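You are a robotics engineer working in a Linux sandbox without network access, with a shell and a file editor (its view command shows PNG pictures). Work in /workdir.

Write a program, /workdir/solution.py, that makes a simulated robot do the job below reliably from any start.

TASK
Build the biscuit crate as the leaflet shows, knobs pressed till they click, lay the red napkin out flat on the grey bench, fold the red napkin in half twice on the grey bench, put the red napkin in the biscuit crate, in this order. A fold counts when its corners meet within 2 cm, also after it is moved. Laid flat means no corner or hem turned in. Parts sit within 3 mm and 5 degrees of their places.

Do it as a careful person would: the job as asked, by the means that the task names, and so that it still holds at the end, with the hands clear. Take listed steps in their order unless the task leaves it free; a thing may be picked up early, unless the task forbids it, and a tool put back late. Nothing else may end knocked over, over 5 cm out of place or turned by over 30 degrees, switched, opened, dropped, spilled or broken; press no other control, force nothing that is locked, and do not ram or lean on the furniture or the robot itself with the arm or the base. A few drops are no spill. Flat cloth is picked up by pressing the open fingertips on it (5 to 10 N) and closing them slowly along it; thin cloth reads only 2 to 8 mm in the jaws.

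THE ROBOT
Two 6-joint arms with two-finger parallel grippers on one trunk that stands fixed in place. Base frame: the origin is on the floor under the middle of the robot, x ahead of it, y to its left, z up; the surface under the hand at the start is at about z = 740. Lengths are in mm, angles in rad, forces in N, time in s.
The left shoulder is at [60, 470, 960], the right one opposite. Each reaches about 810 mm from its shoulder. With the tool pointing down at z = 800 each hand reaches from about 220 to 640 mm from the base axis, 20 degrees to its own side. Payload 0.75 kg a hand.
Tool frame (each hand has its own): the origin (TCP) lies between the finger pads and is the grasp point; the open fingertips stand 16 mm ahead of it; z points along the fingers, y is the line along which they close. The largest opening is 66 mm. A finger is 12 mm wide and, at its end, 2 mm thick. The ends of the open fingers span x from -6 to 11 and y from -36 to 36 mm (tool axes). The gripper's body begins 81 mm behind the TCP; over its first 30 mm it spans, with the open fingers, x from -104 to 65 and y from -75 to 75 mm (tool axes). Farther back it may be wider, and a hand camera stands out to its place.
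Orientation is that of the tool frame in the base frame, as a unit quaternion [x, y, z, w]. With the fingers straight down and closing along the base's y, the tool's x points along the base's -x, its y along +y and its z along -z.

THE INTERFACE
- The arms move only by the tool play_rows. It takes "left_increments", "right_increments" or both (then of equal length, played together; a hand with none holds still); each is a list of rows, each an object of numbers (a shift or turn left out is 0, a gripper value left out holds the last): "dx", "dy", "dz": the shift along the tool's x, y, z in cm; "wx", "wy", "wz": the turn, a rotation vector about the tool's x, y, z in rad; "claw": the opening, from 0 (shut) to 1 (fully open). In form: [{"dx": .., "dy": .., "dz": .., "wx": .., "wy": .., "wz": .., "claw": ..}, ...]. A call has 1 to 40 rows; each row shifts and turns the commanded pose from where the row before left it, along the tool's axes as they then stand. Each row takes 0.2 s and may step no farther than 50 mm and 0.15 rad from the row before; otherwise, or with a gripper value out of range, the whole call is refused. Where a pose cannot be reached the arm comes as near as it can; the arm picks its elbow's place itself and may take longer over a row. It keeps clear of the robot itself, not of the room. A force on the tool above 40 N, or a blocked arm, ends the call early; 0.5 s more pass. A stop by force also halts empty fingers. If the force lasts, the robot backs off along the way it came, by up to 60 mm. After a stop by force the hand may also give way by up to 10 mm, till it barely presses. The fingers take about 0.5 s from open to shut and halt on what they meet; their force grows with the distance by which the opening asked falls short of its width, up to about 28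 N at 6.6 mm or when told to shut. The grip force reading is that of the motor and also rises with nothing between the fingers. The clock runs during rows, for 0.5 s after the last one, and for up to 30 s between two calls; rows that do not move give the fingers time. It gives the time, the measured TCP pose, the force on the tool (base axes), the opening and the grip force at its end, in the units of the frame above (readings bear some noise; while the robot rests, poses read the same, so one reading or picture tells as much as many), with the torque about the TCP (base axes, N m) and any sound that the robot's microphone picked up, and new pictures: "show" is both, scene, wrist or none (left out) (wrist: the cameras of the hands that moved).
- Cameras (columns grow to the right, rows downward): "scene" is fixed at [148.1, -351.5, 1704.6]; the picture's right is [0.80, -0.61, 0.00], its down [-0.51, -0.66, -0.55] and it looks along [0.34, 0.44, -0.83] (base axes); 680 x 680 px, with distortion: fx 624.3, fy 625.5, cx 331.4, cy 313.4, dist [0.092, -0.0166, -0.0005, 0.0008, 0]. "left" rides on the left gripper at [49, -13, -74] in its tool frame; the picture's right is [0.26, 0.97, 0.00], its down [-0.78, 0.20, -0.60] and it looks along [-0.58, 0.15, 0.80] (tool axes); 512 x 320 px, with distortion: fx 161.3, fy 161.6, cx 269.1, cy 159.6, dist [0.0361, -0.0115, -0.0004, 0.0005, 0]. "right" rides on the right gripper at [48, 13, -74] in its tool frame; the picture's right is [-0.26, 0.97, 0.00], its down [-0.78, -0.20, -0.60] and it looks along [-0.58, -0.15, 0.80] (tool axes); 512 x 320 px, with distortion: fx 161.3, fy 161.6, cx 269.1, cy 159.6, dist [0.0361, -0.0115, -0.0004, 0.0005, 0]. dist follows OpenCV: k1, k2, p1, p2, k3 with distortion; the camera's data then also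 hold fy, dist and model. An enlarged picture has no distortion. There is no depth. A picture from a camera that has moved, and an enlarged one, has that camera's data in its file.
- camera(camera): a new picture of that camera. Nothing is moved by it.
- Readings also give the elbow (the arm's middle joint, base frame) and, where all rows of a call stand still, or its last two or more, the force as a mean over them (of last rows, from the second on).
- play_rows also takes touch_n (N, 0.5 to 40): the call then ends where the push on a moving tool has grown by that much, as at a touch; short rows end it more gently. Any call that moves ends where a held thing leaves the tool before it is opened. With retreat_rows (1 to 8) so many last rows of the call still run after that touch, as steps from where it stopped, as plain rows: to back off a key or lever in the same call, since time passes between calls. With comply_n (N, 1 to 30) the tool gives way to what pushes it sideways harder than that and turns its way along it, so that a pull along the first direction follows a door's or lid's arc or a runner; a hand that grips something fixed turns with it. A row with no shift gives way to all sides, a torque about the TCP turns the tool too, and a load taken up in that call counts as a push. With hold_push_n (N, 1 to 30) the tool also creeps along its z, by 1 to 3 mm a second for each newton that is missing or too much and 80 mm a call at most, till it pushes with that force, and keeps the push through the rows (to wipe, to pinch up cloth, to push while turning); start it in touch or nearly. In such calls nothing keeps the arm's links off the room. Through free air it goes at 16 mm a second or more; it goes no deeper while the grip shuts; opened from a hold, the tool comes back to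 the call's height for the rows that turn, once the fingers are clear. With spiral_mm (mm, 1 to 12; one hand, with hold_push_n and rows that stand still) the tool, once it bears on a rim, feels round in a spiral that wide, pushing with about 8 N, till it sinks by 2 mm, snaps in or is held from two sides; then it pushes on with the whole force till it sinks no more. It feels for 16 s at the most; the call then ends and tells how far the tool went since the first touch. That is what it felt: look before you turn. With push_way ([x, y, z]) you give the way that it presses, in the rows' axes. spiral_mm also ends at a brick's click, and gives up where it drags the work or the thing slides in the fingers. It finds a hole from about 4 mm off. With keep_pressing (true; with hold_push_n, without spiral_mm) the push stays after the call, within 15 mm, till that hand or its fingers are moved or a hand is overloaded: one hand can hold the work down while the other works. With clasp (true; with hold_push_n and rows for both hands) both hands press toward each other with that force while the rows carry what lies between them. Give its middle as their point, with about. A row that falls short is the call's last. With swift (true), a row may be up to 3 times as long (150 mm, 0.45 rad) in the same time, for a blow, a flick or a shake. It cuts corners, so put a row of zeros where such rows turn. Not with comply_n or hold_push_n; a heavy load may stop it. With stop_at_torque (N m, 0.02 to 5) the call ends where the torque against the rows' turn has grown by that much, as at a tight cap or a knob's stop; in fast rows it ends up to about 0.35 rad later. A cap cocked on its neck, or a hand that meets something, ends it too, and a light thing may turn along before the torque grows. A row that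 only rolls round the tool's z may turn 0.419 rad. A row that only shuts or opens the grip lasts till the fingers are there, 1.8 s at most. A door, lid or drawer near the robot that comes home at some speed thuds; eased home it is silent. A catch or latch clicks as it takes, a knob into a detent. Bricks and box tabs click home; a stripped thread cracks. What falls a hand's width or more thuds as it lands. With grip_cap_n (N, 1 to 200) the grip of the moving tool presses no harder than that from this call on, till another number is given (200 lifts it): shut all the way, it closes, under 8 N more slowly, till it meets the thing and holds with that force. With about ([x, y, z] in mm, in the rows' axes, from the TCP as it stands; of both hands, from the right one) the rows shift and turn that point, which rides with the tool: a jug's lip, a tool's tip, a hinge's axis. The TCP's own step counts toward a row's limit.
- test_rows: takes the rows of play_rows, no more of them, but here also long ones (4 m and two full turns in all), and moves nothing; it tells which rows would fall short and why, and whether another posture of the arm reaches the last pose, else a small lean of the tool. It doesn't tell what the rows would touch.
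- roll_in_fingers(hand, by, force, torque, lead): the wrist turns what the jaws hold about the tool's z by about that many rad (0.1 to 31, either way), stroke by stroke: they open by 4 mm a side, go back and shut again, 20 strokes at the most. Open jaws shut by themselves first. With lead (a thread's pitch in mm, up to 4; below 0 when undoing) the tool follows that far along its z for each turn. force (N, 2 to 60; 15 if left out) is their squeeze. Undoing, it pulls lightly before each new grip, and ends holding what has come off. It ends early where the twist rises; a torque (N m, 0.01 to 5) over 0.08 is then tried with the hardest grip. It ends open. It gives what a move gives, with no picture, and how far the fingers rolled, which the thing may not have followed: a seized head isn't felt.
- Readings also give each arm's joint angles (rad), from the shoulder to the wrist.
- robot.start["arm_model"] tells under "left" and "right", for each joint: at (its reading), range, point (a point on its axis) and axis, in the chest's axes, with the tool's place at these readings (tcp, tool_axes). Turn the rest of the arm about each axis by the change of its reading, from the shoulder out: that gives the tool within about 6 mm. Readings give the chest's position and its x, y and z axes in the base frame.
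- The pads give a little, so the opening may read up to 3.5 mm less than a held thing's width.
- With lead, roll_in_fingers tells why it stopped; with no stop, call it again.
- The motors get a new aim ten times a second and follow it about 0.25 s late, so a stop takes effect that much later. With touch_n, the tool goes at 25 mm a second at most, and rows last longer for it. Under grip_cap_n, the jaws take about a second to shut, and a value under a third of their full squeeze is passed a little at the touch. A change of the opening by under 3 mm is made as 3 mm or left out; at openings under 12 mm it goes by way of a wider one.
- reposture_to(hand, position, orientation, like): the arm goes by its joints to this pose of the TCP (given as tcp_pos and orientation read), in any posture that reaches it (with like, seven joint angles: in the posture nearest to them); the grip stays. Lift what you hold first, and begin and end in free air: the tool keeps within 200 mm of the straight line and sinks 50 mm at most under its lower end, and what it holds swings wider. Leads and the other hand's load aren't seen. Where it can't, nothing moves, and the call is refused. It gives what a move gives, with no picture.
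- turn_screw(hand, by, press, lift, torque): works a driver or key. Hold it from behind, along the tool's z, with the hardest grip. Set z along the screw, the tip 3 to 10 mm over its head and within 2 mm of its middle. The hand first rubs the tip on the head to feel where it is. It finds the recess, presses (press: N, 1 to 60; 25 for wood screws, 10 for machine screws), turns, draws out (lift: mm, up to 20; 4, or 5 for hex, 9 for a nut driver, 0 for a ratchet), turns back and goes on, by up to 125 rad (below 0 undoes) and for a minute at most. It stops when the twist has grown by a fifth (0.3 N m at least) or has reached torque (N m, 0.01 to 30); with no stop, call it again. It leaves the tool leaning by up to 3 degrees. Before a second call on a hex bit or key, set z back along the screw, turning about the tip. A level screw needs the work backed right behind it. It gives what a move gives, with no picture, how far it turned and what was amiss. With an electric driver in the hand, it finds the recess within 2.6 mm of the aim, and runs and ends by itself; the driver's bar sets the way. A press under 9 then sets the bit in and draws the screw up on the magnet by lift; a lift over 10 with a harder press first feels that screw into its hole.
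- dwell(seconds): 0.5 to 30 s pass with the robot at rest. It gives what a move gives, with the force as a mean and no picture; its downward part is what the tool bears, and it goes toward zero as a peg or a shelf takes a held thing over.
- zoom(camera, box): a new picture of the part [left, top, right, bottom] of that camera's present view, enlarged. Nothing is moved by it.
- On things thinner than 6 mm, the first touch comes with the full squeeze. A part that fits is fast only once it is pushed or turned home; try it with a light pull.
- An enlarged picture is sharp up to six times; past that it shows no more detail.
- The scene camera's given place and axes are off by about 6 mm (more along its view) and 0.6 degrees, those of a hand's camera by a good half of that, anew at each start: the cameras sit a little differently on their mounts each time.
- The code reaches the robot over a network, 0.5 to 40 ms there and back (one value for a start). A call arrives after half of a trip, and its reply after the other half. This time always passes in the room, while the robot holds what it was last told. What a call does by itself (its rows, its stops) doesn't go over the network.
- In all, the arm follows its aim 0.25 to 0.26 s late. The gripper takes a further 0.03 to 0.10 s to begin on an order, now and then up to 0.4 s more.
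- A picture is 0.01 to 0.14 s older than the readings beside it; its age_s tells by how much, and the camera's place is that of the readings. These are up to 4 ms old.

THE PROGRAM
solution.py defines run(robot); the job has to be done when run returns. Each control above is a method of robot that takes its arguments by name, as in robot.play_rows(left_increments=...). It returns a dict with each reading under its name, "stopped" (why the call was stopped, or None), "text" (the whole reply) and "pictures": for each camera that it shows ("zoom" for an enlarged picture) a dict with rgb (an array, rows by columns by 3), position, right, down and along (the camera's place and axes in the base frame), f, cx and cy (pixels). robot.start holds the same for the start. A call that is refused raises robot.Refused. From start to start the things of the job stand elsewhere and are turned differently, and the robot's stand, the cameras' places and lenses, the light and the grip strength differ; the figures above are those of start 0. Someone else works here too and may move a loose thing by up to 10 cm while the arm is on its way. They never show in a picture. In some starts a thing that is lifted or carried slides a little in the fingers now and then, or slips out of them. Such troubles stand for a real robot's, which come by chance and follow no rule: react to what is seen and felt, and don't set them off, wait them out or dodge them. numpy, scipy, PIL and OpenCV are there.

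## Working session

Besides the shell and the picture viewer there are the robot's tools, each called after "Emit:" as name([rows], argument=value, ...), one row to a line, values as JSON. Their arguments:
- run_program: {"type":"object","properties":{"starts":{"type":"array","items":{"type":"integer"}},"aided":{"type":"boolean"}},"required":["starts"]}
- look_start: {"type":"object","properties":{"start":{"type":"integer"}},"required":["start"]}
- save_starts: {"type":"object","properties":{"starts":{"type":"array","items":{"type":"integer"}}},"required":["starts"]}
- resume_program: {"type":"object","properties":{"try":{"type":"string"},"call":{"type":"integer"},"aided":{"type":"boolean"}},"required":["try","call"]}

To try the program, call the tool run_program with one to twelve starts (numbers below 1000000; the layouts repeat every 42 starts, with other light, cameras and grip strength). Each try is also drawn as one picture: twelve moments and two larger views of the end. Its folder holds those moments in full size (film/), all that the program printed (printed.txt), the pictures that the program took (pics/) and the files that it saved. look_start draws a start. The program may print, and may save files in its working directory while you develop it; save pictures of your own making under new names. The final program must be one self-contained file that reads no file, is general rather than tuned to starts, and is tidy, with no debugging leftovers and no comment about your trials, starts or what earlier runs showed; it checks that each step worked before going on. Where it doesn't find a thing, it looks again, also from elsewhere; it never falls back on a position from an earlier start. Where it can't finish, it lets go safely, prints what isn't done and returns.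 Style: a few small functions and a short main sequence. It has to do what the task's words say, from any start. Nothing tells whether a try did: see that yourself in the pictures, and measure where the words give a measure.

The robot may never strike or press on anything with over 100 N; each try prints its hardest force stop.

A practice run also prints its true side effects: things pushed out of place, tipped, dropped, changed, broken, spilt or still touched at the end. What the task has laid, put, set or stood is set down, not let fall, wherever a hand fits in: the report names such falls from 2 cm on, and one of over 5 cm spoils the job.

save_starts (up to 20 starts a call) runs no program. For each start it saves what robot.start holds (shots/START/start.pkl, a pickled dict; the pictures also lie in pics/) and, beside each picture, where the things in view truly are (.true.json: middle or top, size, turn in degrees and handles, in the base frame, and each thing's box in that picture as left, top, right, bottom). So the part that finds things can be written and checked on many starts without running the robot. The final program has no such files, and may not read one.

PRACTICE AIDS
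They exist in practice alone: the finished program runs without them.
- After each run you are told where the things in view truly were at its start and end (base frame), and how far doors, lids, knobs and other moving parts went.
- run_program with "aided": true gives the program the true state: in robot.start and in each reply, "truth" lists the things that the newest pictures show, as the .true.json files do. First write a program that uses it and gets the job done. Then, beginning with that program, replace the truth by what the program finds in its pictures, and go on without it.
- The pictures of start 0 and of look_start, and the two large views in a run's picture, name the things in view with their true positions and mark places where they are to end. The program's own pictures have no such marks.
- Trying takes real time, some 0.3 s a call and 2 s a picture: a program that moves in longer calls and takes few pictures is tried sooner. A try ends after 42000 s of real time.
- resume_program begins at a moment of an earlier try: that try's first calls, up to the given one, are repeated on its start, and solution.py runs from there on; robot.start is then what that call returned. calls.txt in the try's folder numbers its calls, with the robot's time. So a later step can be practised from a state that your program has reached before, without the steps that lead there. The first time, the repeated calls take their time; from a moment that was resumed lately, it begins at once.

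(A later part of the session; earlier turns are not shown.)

View /workdir/tmp/m.jpg

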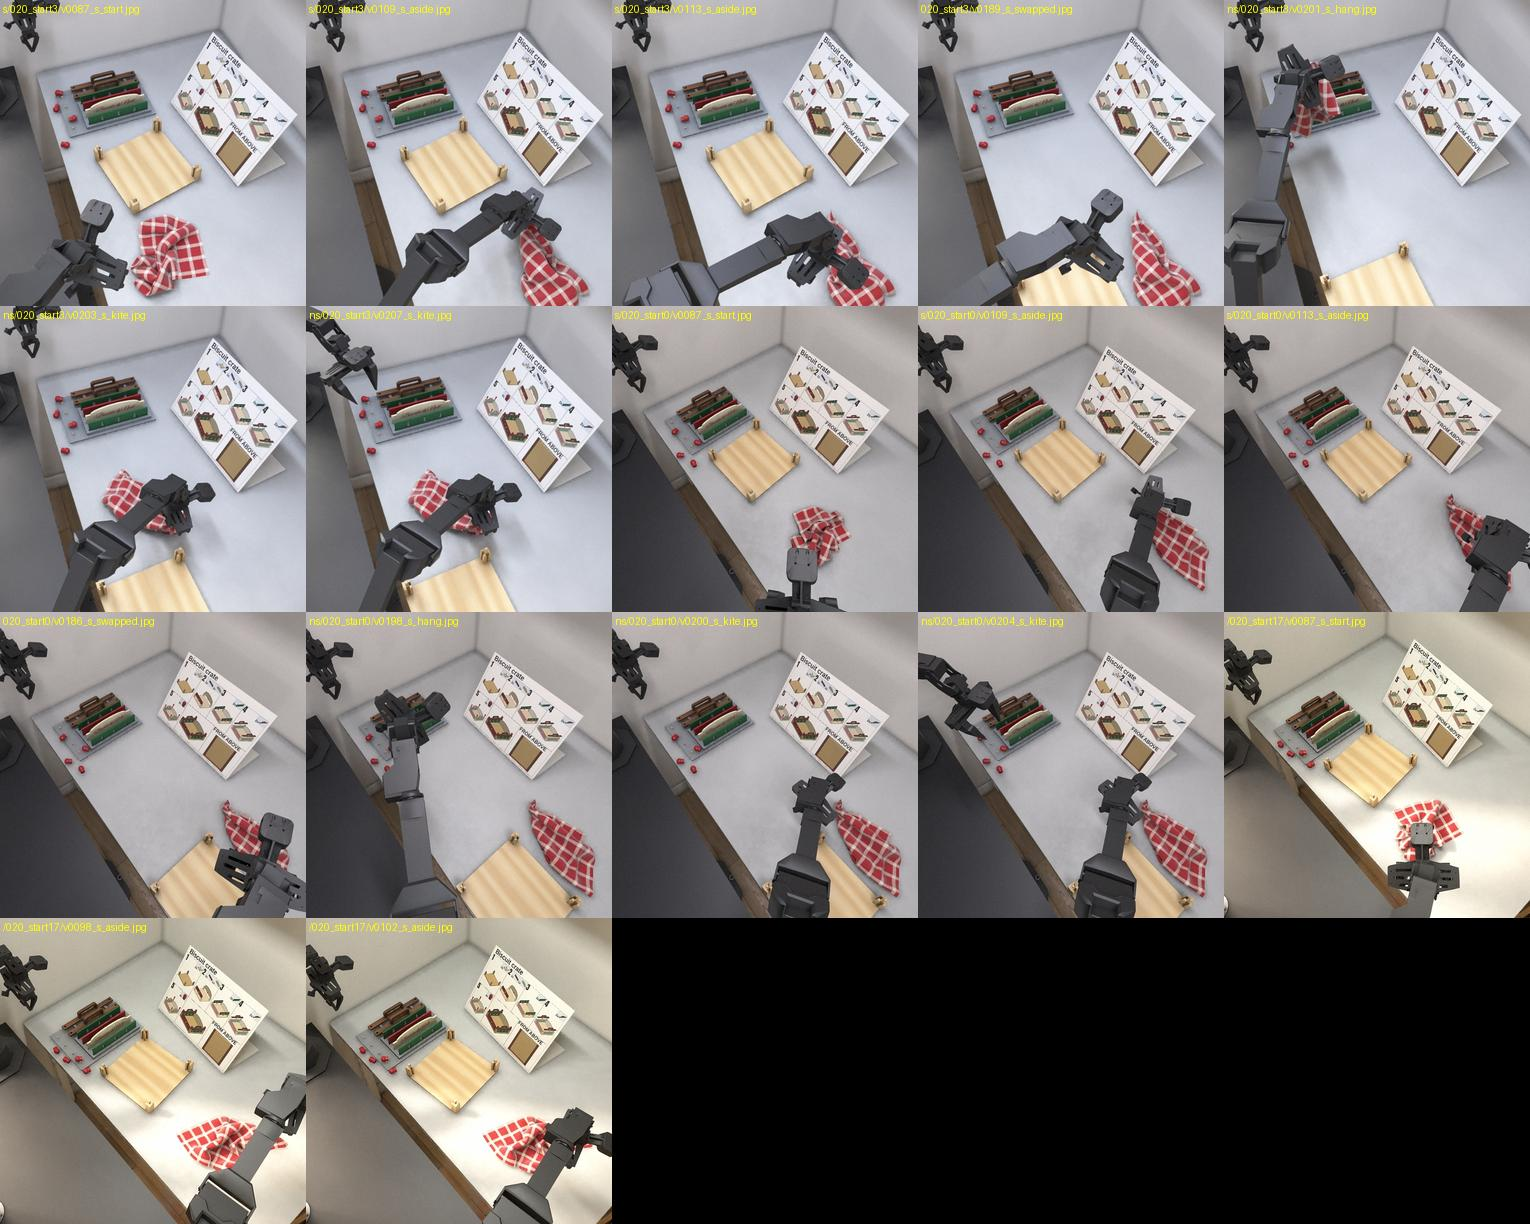

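View /workdir/tmp/m2.jpg

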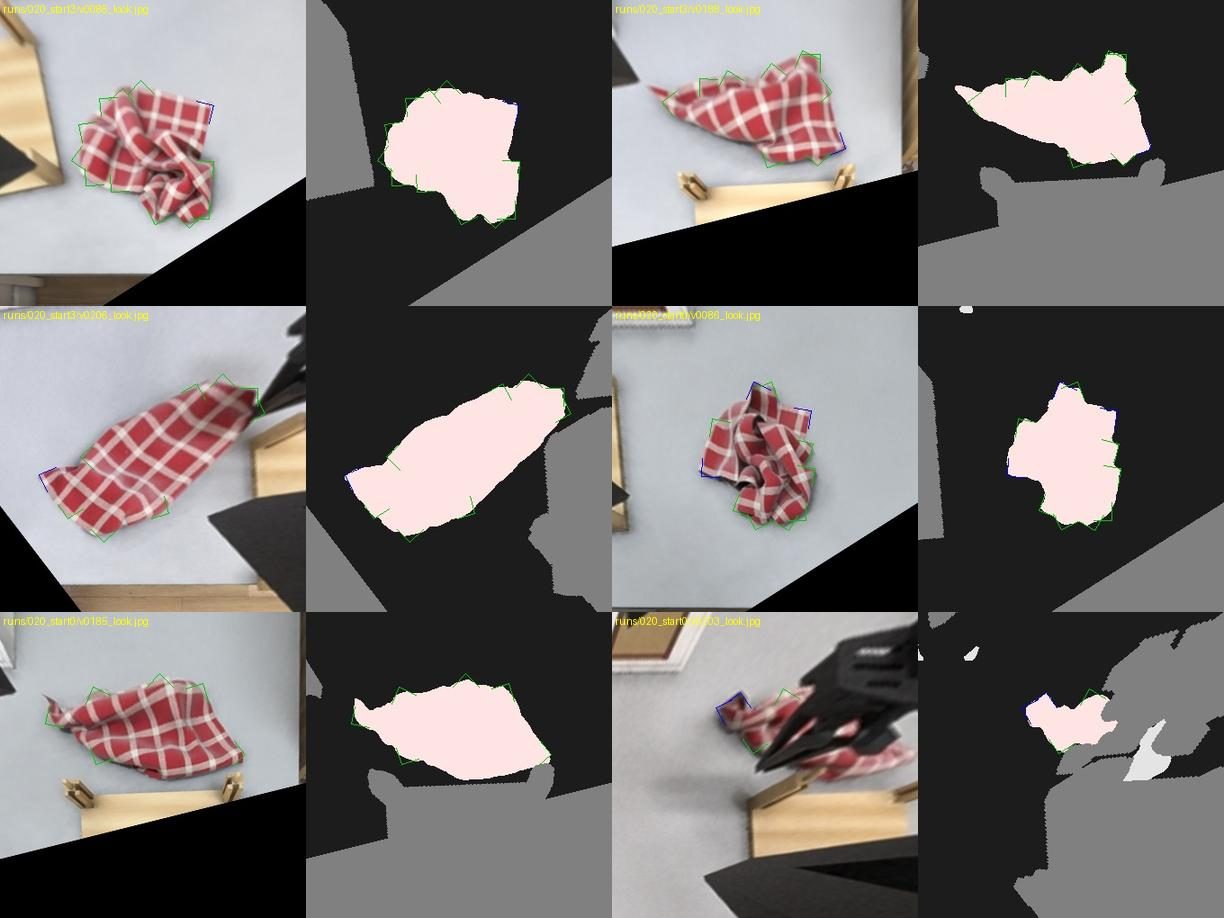

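```bash
cd /workdir; ls; ls lib exp; wc -l lib/*.py exp/*.py; cat mk.sh
```

```text
exp
exp0.py
lib
lib_v1
lib_v2
lib_v3
load.py
mk.sh
montage.py
pics
runs
shots
solution.py
start0
t1.py
t10.py
t11.py
t12.py
t13.py
t14.py
t15.py
t16.py
t2.py
t3.py
t4.py
t5.py
t6.py
t7.py
t8.py
t9.py
tmp
exp:
e1.py
e10.py
e2.py
e3.py
e4.py
e5.py
e6.py
e7.py
e8.py
e9.py
n1.py
n2.py
prelude.py

lib:
a_geom.py
base0.py
c_eye.py
d_shape.py
dev.py
e_fit.py
f_parts.py
g_arm.py
h_cell.py
i_find.py
j_crate.py
k_knobs.py
l_cloth.py
    80 lib/a_geom.py
    38 lib/base0.py
    83 lib/c_eye.py
    65 lib/d_shape.py
    86 lib/dev.py
   178 lib/e_fit.py
    35 lib/f_parts.py
   227 lib/g_arm.py
    76 lib/h_cell.py
    28 lib/i_find.py
   209 lib/j_crate.py
   298 lib/k_knobs.py
   148 lib/l_cloth.py
    22 exp/e1.py
    15 exp/e10.py
    37 exp/e2.py
    30 exp/e3.py
    36 exp/e4.py
    26 exp/e5.py
    44 exp/e6.py
    82 exp/e7.py
    91 exp/e8.py
    18 exp/e9.py
    47 exp/n1.py
    20 exp/n2.py
    61 exp/prelude.py
  2080 total
#!/bin/bash
# usage: mk.sh exp-file
cd /workdir; cat lib/[a-z]_*.py lib/dev.py "$@" > solution.py; python3 -c "import ast;ast.parse(open('solution.py').read())"
```

```bash
cd /workdir; cat lib/a_geom.py lib/c_eye.py lib/g_arm.py lib/h_cell.py
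```

```text
import itertools

import cv2
import numpy as np
from scipy import ndimage
from scipy.linalg import block_diag
from scipy.optimize import least_squares
from scipy.spatial import ConvexHull
from scipy.spatial.transform import Rotation

BENCH = 740.0          # height of the bench top
TIP = 16.0             # the fingertips stand this far ahead of the TCP
OPENING = 66.0
X, Y, Z = np.eye(3)


class Failed(Exception):
    """A step did not work."""


# ---------------------------------------------------------------- geometry

def unit(v):
    v = np.asarray(v, float)
    return v / (np.linalg.norm(v, axis=-1, keepdims=True) + 1e-12)


def rotation(vector):
    return cv2.Rodrigues(np.asarray(vector, float))[0]


def turn(axis, degrees):
    return rotation(unit(axis) * np.radians(degrees))


def frame(p=(0, 0, 0), R=None):
    T = np.eye(4)
    T[:3, 3] = p
    if R is not None:
        T[:3, :3] = R
    return T


def inv(T):
    return frame(-T[:3, :3].T @ T[:3, 3], T[:3, :3].T)


def apply(T, points):
    return np.asarray(points, float) @ T[:3, :3].T + T[:3, 3]


def shifted(T, by):
    return frame(T[:3, 3] + by, T[:3, :3])


def nudged(T, step):
    """T shifted by step[:3] and turned about its own origin by step[3:], both in base axes."""
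    return frame(T[:3, 3] + step[:3], rotation(step[3:]) @ T[:3, :3])


def gap(A, B):
    """The step with which nudged() takes A to B."""
    return np.r_[B[:3, 3] - A[:3, 3], Rotation.from_matrix(B[:3, :3] @ A[:3, :3].T).as_rotvec()]


def heading(v):
    return float(np.degrees(np.arctan2(v[1], v[0])))


def wrap(degrees, period=360.0):
    return (degrees + period / 2) % period - period / 2


def level(degrees):
    return turn(Z, degrees)[:, 0]


def pointing_down(yaw=0.0, lean=0.0, toward=0.0):
    """Tool axes with the fingers down, turned by yaw, then leaning so that they point toward a heading."""
    return turn(np.cross(level(toward), Z), lean) @ turn(Z, yaw) @ np.diag([-1.0, 1.0, -1.0])


# ---------------------------------------------------------------- cameras

def ramp(values, low, high):
    return np.clip((values - low) / (high - low), 0, 1)


class Picture:
    """A picture and the pose of its camera (eye: x to the right, y down, z along the view)."""

    def __init__(self, data, white=(1.0, 1.0, 1.0)):
        self.rgb, self.white = np.asarray(data["rgb"]), white
        self.f, self.centre = float(data["f"]), np.array([data["cx"], data["cy"]], float)
        axes = np.column_stack([data["right"], data["down"], data["along"]])
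        self.eye = frame(data["position"], Rotation.from_matrix(axes).as_matrix())
        self.size = np.array(self.rgb.shape[1::-1])
        self.smooth = cv2.GaussianBlur(self.rgb.astype(np.float32), (0, 0), 0.8)
        logs = np.log(self.smooth / np.float32(white) + 4)
        self.redness, self.warmth = logs[..., 0] - logs[..., 1], logs[..., 0] - logs[..., 2]
        self.known = {}

    def likeness(self, colour):
        """For each pixel, from 0 to 1, how much it looks like a part of this colour."""
        if colour not in self.known:
            red, warm, light = self.redness, self.warmth, self.smooth.max(2)
            self.known[colour] = {
                "red": lambda: ramp(red, 0.35, 0.6) * ramp(warm - red, 0.35, 0.2),
                "pink": lambda: ramp(red, 0.06, 0.14) * ramp(warm - red, 0.3, 0.2),
                "green": lambda: ramp(-red, 0.12, 0.3),
                "wood": lambda: ramp(warm, 0.12, 0.28) * ramp(red, 0.45, 0.33) * ramp(red, -0.05, 0.0),
                "cream": lambda: ramp(warm, 0.04, 0.12) * ramp(warm, 0.5, 0.32) * ramp(red, 0.17, 0.09) * ramp(red, -0.1, -0.04),
                "brown": lambda: ramp(red, 0.17, 0.28) * ramp(red, 0.75, 0.6) * ramp(warm - red, 0.03, 0.1),
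                "robot": lambda: ramp(light, 70, 45) * ramp(np.abs(warm) + np.abs(red), 0.3, 0.15),
            }[colour]().astype(np.float32)
        return self.known[colour]

    def project(self, points, eye):
        local = apply(inv(eye), points)
        return self.centre + self.f * local[..., :2] / np.maximum(local[..., 2:], 1.0)

    def rays(self, pixels, eye):
        flat = (np.asarray(pixels, float) - self.centre) / self.f
        return unit(np.concatenate([flat, np.ones_like(flat[..., :1])], -1)) @ eye[:3, :3].T

    def on_level(self, pixels, eye, height):
        """Where the rays through the pixels meet a level plane."""
        rays = self.rays(pixels, eye)
        return eye[:3, 3] + rays * ((height - eye[2, 3]) / np.minimum(rays[..., 2:], -1e-3))

    def bench_colour(self):
        """The colour cast, taken from the grey bench."""
        grid = np.mgrid[:self.size[0]:4, :self.size[1]:4].reshape(2, -1).T
        spots, at = self.on_level(grid, self.eye, BENCH), (grid[:, 1], grid[:, 0])
        grey = (np.abs(self.redness[at]) < 0.15) & (np.abs(self.warmth[at] - 0.05) < 0.25) & (self.smooth[at].min(1) > 75)
        on_bench = grey & np.all(np.abs(spots[:, :2] - [620, 50]) < [330, 520], axis=1)
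        colours = self.smooth[at][on_bench if on_bench.sum() > 100 else grey]
        return np.median(colours / colours[:, 1:2], axis=0)


class Camera:
    """One of the three cameras; it takes enlarged pictures, which have no distortion."""

    def __init__(self, robot, name):
        data = robot.start["pictures"][name]
        self.robot, self.name, self.dist = robot, name, data.get("dist", [0, 0])
        self.first = Picture(data)
        self.white = self.first.bench_colour()

    def shoot(self, box=None):
        box = (0, 0, *self.first.size) if box is None else box
        return Picture(self.robot.zoom(camera=self.name, box=[int(v) for v in box])["pictures"]["zoom"], self.white)

    def box_round(self, points, eye, margin=0.15):
        """The box in the camera's view, of the view's own shape, that holds the points."""
        local, size = apply(inv(eye), points), self.first.size
        flat = local[:, :2] / np.maximum(local[:, 2:], 1.0)
        r2 = np.minimum((flat ** 2).sum(1, keepdims=True), 4)
        pixels = self.first.centre + self.first.f * flat * (1 + self.dist[0] * r2 + self.dist[1] * r2 ** 2)
        pixels = np.clip(pixels, 0, size)
        half = np.clip((np.ptp(pixels, axis=0) / size).max() * (1 + 2 * margin), 1 / 6.5, 1) * size / 2
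        middle = np.clip((pixels.min(0) + pixels.max(0)) / 2, half, size - half)
        return np.r_[middle - half, middle + half].round()


# ---------------------------------------------------------------- arms

UPPER, FOREARM, HAND, ELBOW_OFFSET = 305.85, 300.0, 199.8, 0.196
FLANGE = np.array([[0.0, 0, 1], [0, 1, 0], [-1, 0, 0]])
LIMITS = np.array([[-2.9, 2.9], [-1.7, 1.19], [0.5, 2.9], [-2.9, 2.9], [-1.65, 2.05], [-2.9, 2.9]])
EASY = np.array([0, 0, 0, 0, 1.0, 0])
STIFFNESS = np.array([200, 200, 200, 60, 60, 60]) * 1e3      # N mm / rad
HAND_BOXES = (((-26, 26), (-79, 79), (-98, -70)), ((20, 69), (-35, 35), (-95, -64)),      # the hand's body in tool axes, with a margin
              ((-122, -22), (-28, 28), (-140, -88)), ((-45, 45), (-45, 45), (-250, -98)))
HAND_CORNERS = np.vstack([block(*box) for box in HAND_BOXES])


def links(q):
    """Elbow, wrist and tool pose at the joint angles q, from the shoulder."""
    waist = rotation(q[0] * Z)
    fore = waist @ rotation((q[1] + q[2] - np.pi / 2) * Y) @ rotation(q[3] * X)
    R = fore @ rotation(q[4] * Y) @ rotation(q[5] * X) @ FLANGE
    elbow = UPPER * waist @ [np.sin(q[1] + ELBOW_OFFSET), 0, np.cos(q[1] + ELBOW_OFFSET)]
    wrist = elbow + FOREARM * fore[:, 0]
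    return elbow, wrist, frame(wrist + HAND * R[:, 2], R)


def angles(T, near):
    """Joint angles for a tool pose (from the shoulder), the wrist's as near as can be to `near`."""
    w = T[:3, 3] - HAND * T[:3, 2]
    span = np.linalg.norm(w)
    bend = np.arccos(np.clip((span ** 2 - UPPER ** 2 - FOREARM ** 2) / (2 * UPPER * FOREARM), -1, 1))
    q = [np.arctan2(w[1], w[0]),
         np.arccos(w[2] / span) - np.arctan2(FOREARM * np.sin(bend), UPPER + FOREARM * np.cos(bend)) - ELBOW_OFFSET,
         bend + ELBOW_OFFSET]
    rest = (rotation(q[0] * Z) @ rotation((q[1] + q[2] - np.pi / 2) * Y)).T @ T[:3, :3] @ FLANGE.T
    a, b, c = np.arctan2(rest[1, 0], -rest[2, 0]), np.arccos(np.clip(rest[0, 0], -1, 1)), np.arctan2(rest[0, 1], rest[0, 2])
    wrists = [near[3:] + wrap(np.array(v) - near[3:], 2 * np.pi) for v in ((a, b, c), (a + np.pi, -b, c + np.pi))]
    return np.r_[q, min(wrists, key=lambda v: np.abs(v - near[3:]) @ [1, 1, 0.3])]


def line(start, *stops, step=25.0):
    """Poses along straight lines from the start through the stops."""
    path = [start]
    for T in stops:
        A, d = path[-1], gap(path[-1], T)
        n = int(np.ceil(max(np.linalg.norm(d[:3]) / step, np.linalg.norm(d[3:]) / min(0.1, step / 150), 0.5)))
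        path += [nudged(A, d * (i + 1) / n) for i in range(n)]
    return path[1:]


class Arm:
    """One arm. pose is where the tool truly is, goal where it was last sent, aim what the motors were told for that."""

    def __init__(self, robot, side):
        self.robot, self.side, self.camera = robot, side, Camera(robot, side)
        self.signs = np.array([-1, 1, 1, -1, 1, -1]) if side == "left" else np.ones(6)
        self.shoulder = np.add(robot.start["chest position"], robot.start["arm_model"][side]["point"][1])
        self.errors = np.zeros(15)       # of the joints' zeros, of the shoulder's place, and of the camera's mount
        self.sightings, self.clicks = [], 0
        self.read(robot.start)
        self.goal, self.q, self.aim, self.way = self.pose, self.joints, self.told(self.joints), np.ones(6)
        self.at, self.trim = self.joints, np.zeros(6)
        self.wall = 618.0                # the room's left wall lies beyond this
        self.mount = inv(self.aim) @ self.camera.first.eye

    def read(self, reply):
        get = lambda name: np.array(reply[f"{self.side}_{name}"], float)
        told = frame(get("tcp_pos") - self.shoulder, Rotation.from_quat(get("orientation")).as_matrix())
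        self.joints = angles(told, np.delete(get("joint angles"), 2) * self.signs)
        self.width, self.force = float(get("width")), get("wrist_force")
        self.stopped = reply["stopped"]
        self.clicks += any(line.startswith("heard") and ("snap" in line or "click" in line) for line in reply["text"].splitlines())
        self.torque = get("torque")

    @property
    def pose(self):
        return self.forward(self.joints, self.errors)

    def told(self, q):
        return shifted(links(q)[2], self.shoulder)

    def forward(self, q, errors):
        return shifted(links(q + errors[:6])[2], self.shoulder + errors[6:9])

    def posture(self, T, near=EASY):
        """The joint readings at which the tool truly is at T; None where it is out of reach."""
        q = angles(shifted(T, -self.shoulder - self.errors[6:9]), near) - self.errors[:6]
        clear = (HAND_CORNERS @ T[1, :3]).max() + T[1, 3] < self.wall
        return q if clear and np.all(q > LIMITS[:, 0]) and np.all(q < LIMITS[:, 1]) else None

    def postures(self, path, q):
        """The joint readings along a path that begins next to q; None where the arm cannot follow it."""
        found = [q]
        for T in path:
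            found.append(self.posture(T, found[-1]))
            if found[-1] is None or np.abs(found[-1] - found[-2]).max() > 0.6:
                return None
        return found[1:]

    # the camera on the hand

    def joints_of(self, picture):
        return angles(shifted(picture.eye @ inv(self.mount), -self.shoulder), self.joints)

    def eye(self, q, errors=None):
        errors = self.errors if errors is None else errors
        return self.forward(q, errors) @ nudged(self.mount, errors[9:])

    def learn(self, q, eye):
        """Takes in where the camera was found to be at these joint readings, and works out the arm's errors anew."""
        noise = eye.doubt + np.diag(np.repeat([0.3, 0.001], 3)) ** 2
        self.sightings.append((q, eye.T, np.linalg.cholesky(np.linalg.inv(noise)).T))
        usual = np.r_[np.radians([1, 0.7, 0.7, 3, 3, 3]), 5, 5, 3, 4, 4, 4, np.radians([0.35] * 3)]
        misses = lambda x: np.concatenate([x] + [w @ gap(self.eye(q, x * usual), T) for q, T, w in self.sightings])
        self.errors = least_squares(misses, self.errors / usual, loss="soft_l1", f_scale=3).x * usual

    # moving

    def aim_for(self, q, lead=True):
        """What to tell the motors for these readings. Friction holds each joint back, most of all a rising shoulder."""
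        if lead:
            moves = np.abs(q - self.at) > 0.0015
            self.way, self.at = np.where(moves, np.sign(q - self.at), self.way), np.where(moves, q, self.at)
        self.q = q
        rising = 0.65 + 0.004 * np.hypot(*links(q)[1][:2])
        lag = np.where(self.way > 0, [-0.12, 0.25, 0.0, -0.15, -0.25, -0.15], [0.12, rising, 0.7, 0.15, 0.25, 0.15])
        return self.told(q - np.radians(lag) + self.trim)

    def aims(self, path, lead):
        postures = self.postures(path, self.q)
        if postures is None:
            raise Failed(f"the {self.side} arm cannot reach {path[-1][:3, 3].round()}")
        return [self.aim] + [self.aim_for(q, lead) for q in postures]

    def took(self, reply, path, aims, exact):
        """Notes a reply. After a stop, or a push that the robot made by itself, the aim is about where the tool is."""
        self.read(reply)
        self.goal, self.aim = path[-1], aims[-1]
        if self.stopped or not exact:
            self.goal, self.q, self.aim, self.trim = self.pose, self.joints, self.told(self.joints), np.zeros(6)
        self.at = np.where(np.abs(self.joints - self.at) > 0.009, self.joints, self.at)

    def play(self, path, width=None, lead=True, **options):
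        return play({self: path}, width, lead, **options)

    def move(self, *stops, step=25.0, rest=0, **options):
        path = line(self.goal, *stops, step=step)
        return self.play(path + path[-1:] * rest, **options)

    def grip(self, width, rows=3, **options):
        self.play([self.goal] * rows, width, **options)

    def settle(self):
        """Reads the arm anew, and from now on allows for what its joints have fallen short by."""
        self.read(self.robot.dwell(seconds=0.5))
        self.trim += 0.5 * np.clip(self.q - self.joints, -0.008, 0.008)

    def relax(self, rows=2):
        """Stops pushing on whatever the tool touches."""
        self.play(line(self.goal, self.pose, step=6) + [self.pose] * rows, lead=False)

    def lean_on(self, force):
        """Eases the joints' aims to where the tool, which rests on something, pushes on it with this force."""
        slopes = np.array([gap(links(self.q)[2], links(self.q + 1e-4 * d)[2])[:3] / 1e-4 for d in np.eye(6)])
        self.trim = slopes @ force / STIFFNESS
        aims = [self.aim] + line(self.aim, self.aim_for(self.q, False), step=2.5)
        return send({self: [self.goal]}, {self: aims + aims[-1:]})

    def rise(self, height, **options):
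        self.move(shifted(self.goal, max(height - self.goal[2, 3], 0) * Z), **options)

    def off_wall(self, T, q):
        """A pose next to T with room for the hand to turn, and its posture; None if T has that room."""
        short = max(T[1, 3], (T[:3, 3] - HAND * T[:3, 2])[1]) + 135 - self.wall
        postures = self.postures(line(T, shifted(T, -short * Y)), q) if short > 0 else None
        return postures and (shifted(T, -short * Y), postures[-1])

    def swing(self, T, q=None):
        """Goes to T by the joints, through free air."""
        q = self.posture(T) if q is None else q
        if q is None:
            raise Failed(f"the {self.side} arm cannot reach {T[:3, 3].round()}")
        leaving, coming = self.off_wall(self.goal, self.q), self.off_wall(T, q)
        if leaving:
            self.move(leaving[0])
        self.reposture(*(coming or (T, q)))
        if coming:
            self.move(T)

    def reposture(self, T, q, splits=2):
        """One move by the joints, or several where the robot finds no way at once."""
        self.trim = np.zeros(6)
        aim = self.aim_for(q)
        try:
            self.took(self.robot.reposture_to(
                hand=self.side, position=aim[:3, 3].tolist(), orientation=Rotation.from_matrix(aim[:3, :3]).as_quat().tolist(),
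                like=np.insert(q * self.signs, 2, 0).tolist()), [T], [aim], True)
        except self.robot.Refused:
            log('   REFUSED swing', self.side, self.joints, q)
            if not splits:
                raise Failed(f"the {self.side} arm finds no way to {T[:3, 3].round()}")
            self.at, middle = self.joints, (self.joints + q) / 2 - [0, 0.12, 0, 0, 0, 0]
            self.reposture(self.forward(middle, self.errors), middle, splits - 1)
            self.reposture(T, q, splits - 1)


def play(paths, width=None, lead=True, **options):
    """Plays a path for one arm, or equally long ones for both. True if it ran to its end."""
    return send(paths, {arm: arm.aims(path, lead) for arm, path in paths.items()}, width, **options)


def send(paths, aims, width=None, **options):
    count = len(next(iter(aims.values()))) - 1
    rows = {arm: [] for arm in paths}
    for i, opening in enumerate(np.broadcast_to(width, count)):
        steps = {arm: gap(poses[i], poses[i + 1]) for arm, poses in aims.items()}
        parts = int(max(max(np.linalg.norm(d[:3]) / 48, np.linalg.norm(d[3:]) / 0.145) for d in steps.values())) + 1
        for (arm, d), k in itertools.product(steps.items(), range(parts)):
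            axes = nudged(aims[arm][i], d * k / parts)[:3, :3]
            row = dict(zip(("dx", "dy", "dz", "wx", "wy", "wz"), (np.r_[d[:3] @ axes / 10, d[3:] @ axes] / parts).tolist()))
            rows[arm].append(row if opening is None else dict(row, claw=float(opening) / OPENING))
    first = next(iter(paths))
    for i in range(0, len(rows[first]), 40):
        reply = first.robot.play_rows(**{arm.side + "_increments": rows[arm][i:i + 40] for arm in paths}, **options)
        if reply["stopped"]:
            break
    for arm, path in paths.items():
        arm.took(reply, path, aims[arm], "hold_push_n" not in options)
    return not reply["stopped"]


# ---------------------------------------------------------------- looking

CLOSE = (3, 1.5, 0.8, 0.6)               # how far (mm) the rounds of a fit look for an edge
NEAR = (8, 5) + CLOSE
FAR = (30, 20, 12) + NEAR


class Cell:
    """The robot, and what is known of the things on the bench."""

    def __init__(self, robot):
        self.robot = robot
        self.arms = self.left, self.right = Arm(robot, "left"), Arm(robot, "right")
        self.scene = Camera(robot, "scene")
        self.scene_eye = self.scene.first.eye
        self.things, self.base, self.rack = [], None, None
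        self.watcher = self.right        # the arm whose camera is on the crate
        self.built = {}                  # the parts on the base, each with its place in the base's frame

    def place_crate(self, T):
        self.base.T = T
        for part, place in self.built.items():
            part.T = T @ place

    def views(self, regions, arms=(), scene=True, trust=1.0):
        """Enlarged pictures of each region (a set of points), each with a Guess of its camera."""
        views = []
        if scene:
            eye = Guess(self.scene_eye, None, 0.3 * trust, 0.02 * trust)
            views += [(self.scene.shoot(self.scene.box_round(points, eye.T)), eye) for points in regions]
        for arm in arms:
            pictures = [arm.camera.shoot(arm.camera.box_round(points, arm.eye(arm.joints))) for points in regions]
            eye = Guess(arm.eye(arm.joints_of(pictures[len(pictures) // 2])), None, trust, 0.15 * trust)
            views += [(picture, eye) for picture in pictures]
        return views

    def fit(self, views, things, reaches=NEAR):
        fit(views, things, [t for t in self.things if t not in things], reaches)


def aimed(arm, target, distance, bearing, elevation, roll=0.0):
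    """The tool pose from which the hand's camera sees the target clear of the fingers."""
    sight = -(np.cos(np.radians(elevation)) * level(bearing) + np.sin(np.radians(elevation)) * Z)
    right = unit(np.cross(Z, sight))
    axes = np.column_stack([right, np.cross(sight, right), sight]) @ turn(Z, roll) @ turn(X, -25)
    return frame(target - distance * sight, axes) @ inv(arm.mount)


def park(arm):
    arm.swing(frame([250, 470 if arm.side == "left" else -450, 1020], pointing_down()))


def calibrate(cell, arm, base):
    """Finds the errors of an arm's readings by looking at the crate's base from several sides."""
    side = 1 if arm.side == "left" else -1
    for distance, turned, elevation, roll in ((300, 0, 55, 0), (260, 35, 65, 50), (300, -30, 45, -40), (240, 20, 80, -50),
                                              (360, 30, 40, 10), (260, -15, 60, 60), (330, 0, 70, 0)):
        target = base.T[:3, 3] + 30 * Z
        T = aimed(arm, target, distance, heading(arm.shoulder - target) + side * turned, elevation, side * roll)
        if arm.posture(T) is None:
            continue
        arm.swing(T)
        arm.grip(OPENING, 1)
        base.expect(base.T)
        picture = arm.camera.shoot()
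        eye = Guess(arm.eye(arm.joints_of(picture)), None, 10, 4)
        cell.fit([(picture, eye)], [base], (30,) + FAR)
        pictures = [arm.camera.shoot(arm.camera.box_round(apply(base.T, block(xs, ys, [0, 80])), eye.T, 0))
                    for xs in ((-140, -40), (40, 140)) for ys in ((-140, -40), (40, 140))]
        cell.fit([(picture, eye) for picture in pictures], [base], CLOSE)
        log('cal', arm.side, base.matched, base.seen, gap(eye.prior, eye.T)[:3], np.degrees(gap(eye.prior, eye.T)[3:]))
        if base.share > 0.45:
            arm.learn(arm.joints_of(pictures[2]), eye)
    log('errors', np.degrees(arm.errors[:6]), arm.errors[6:12])
```

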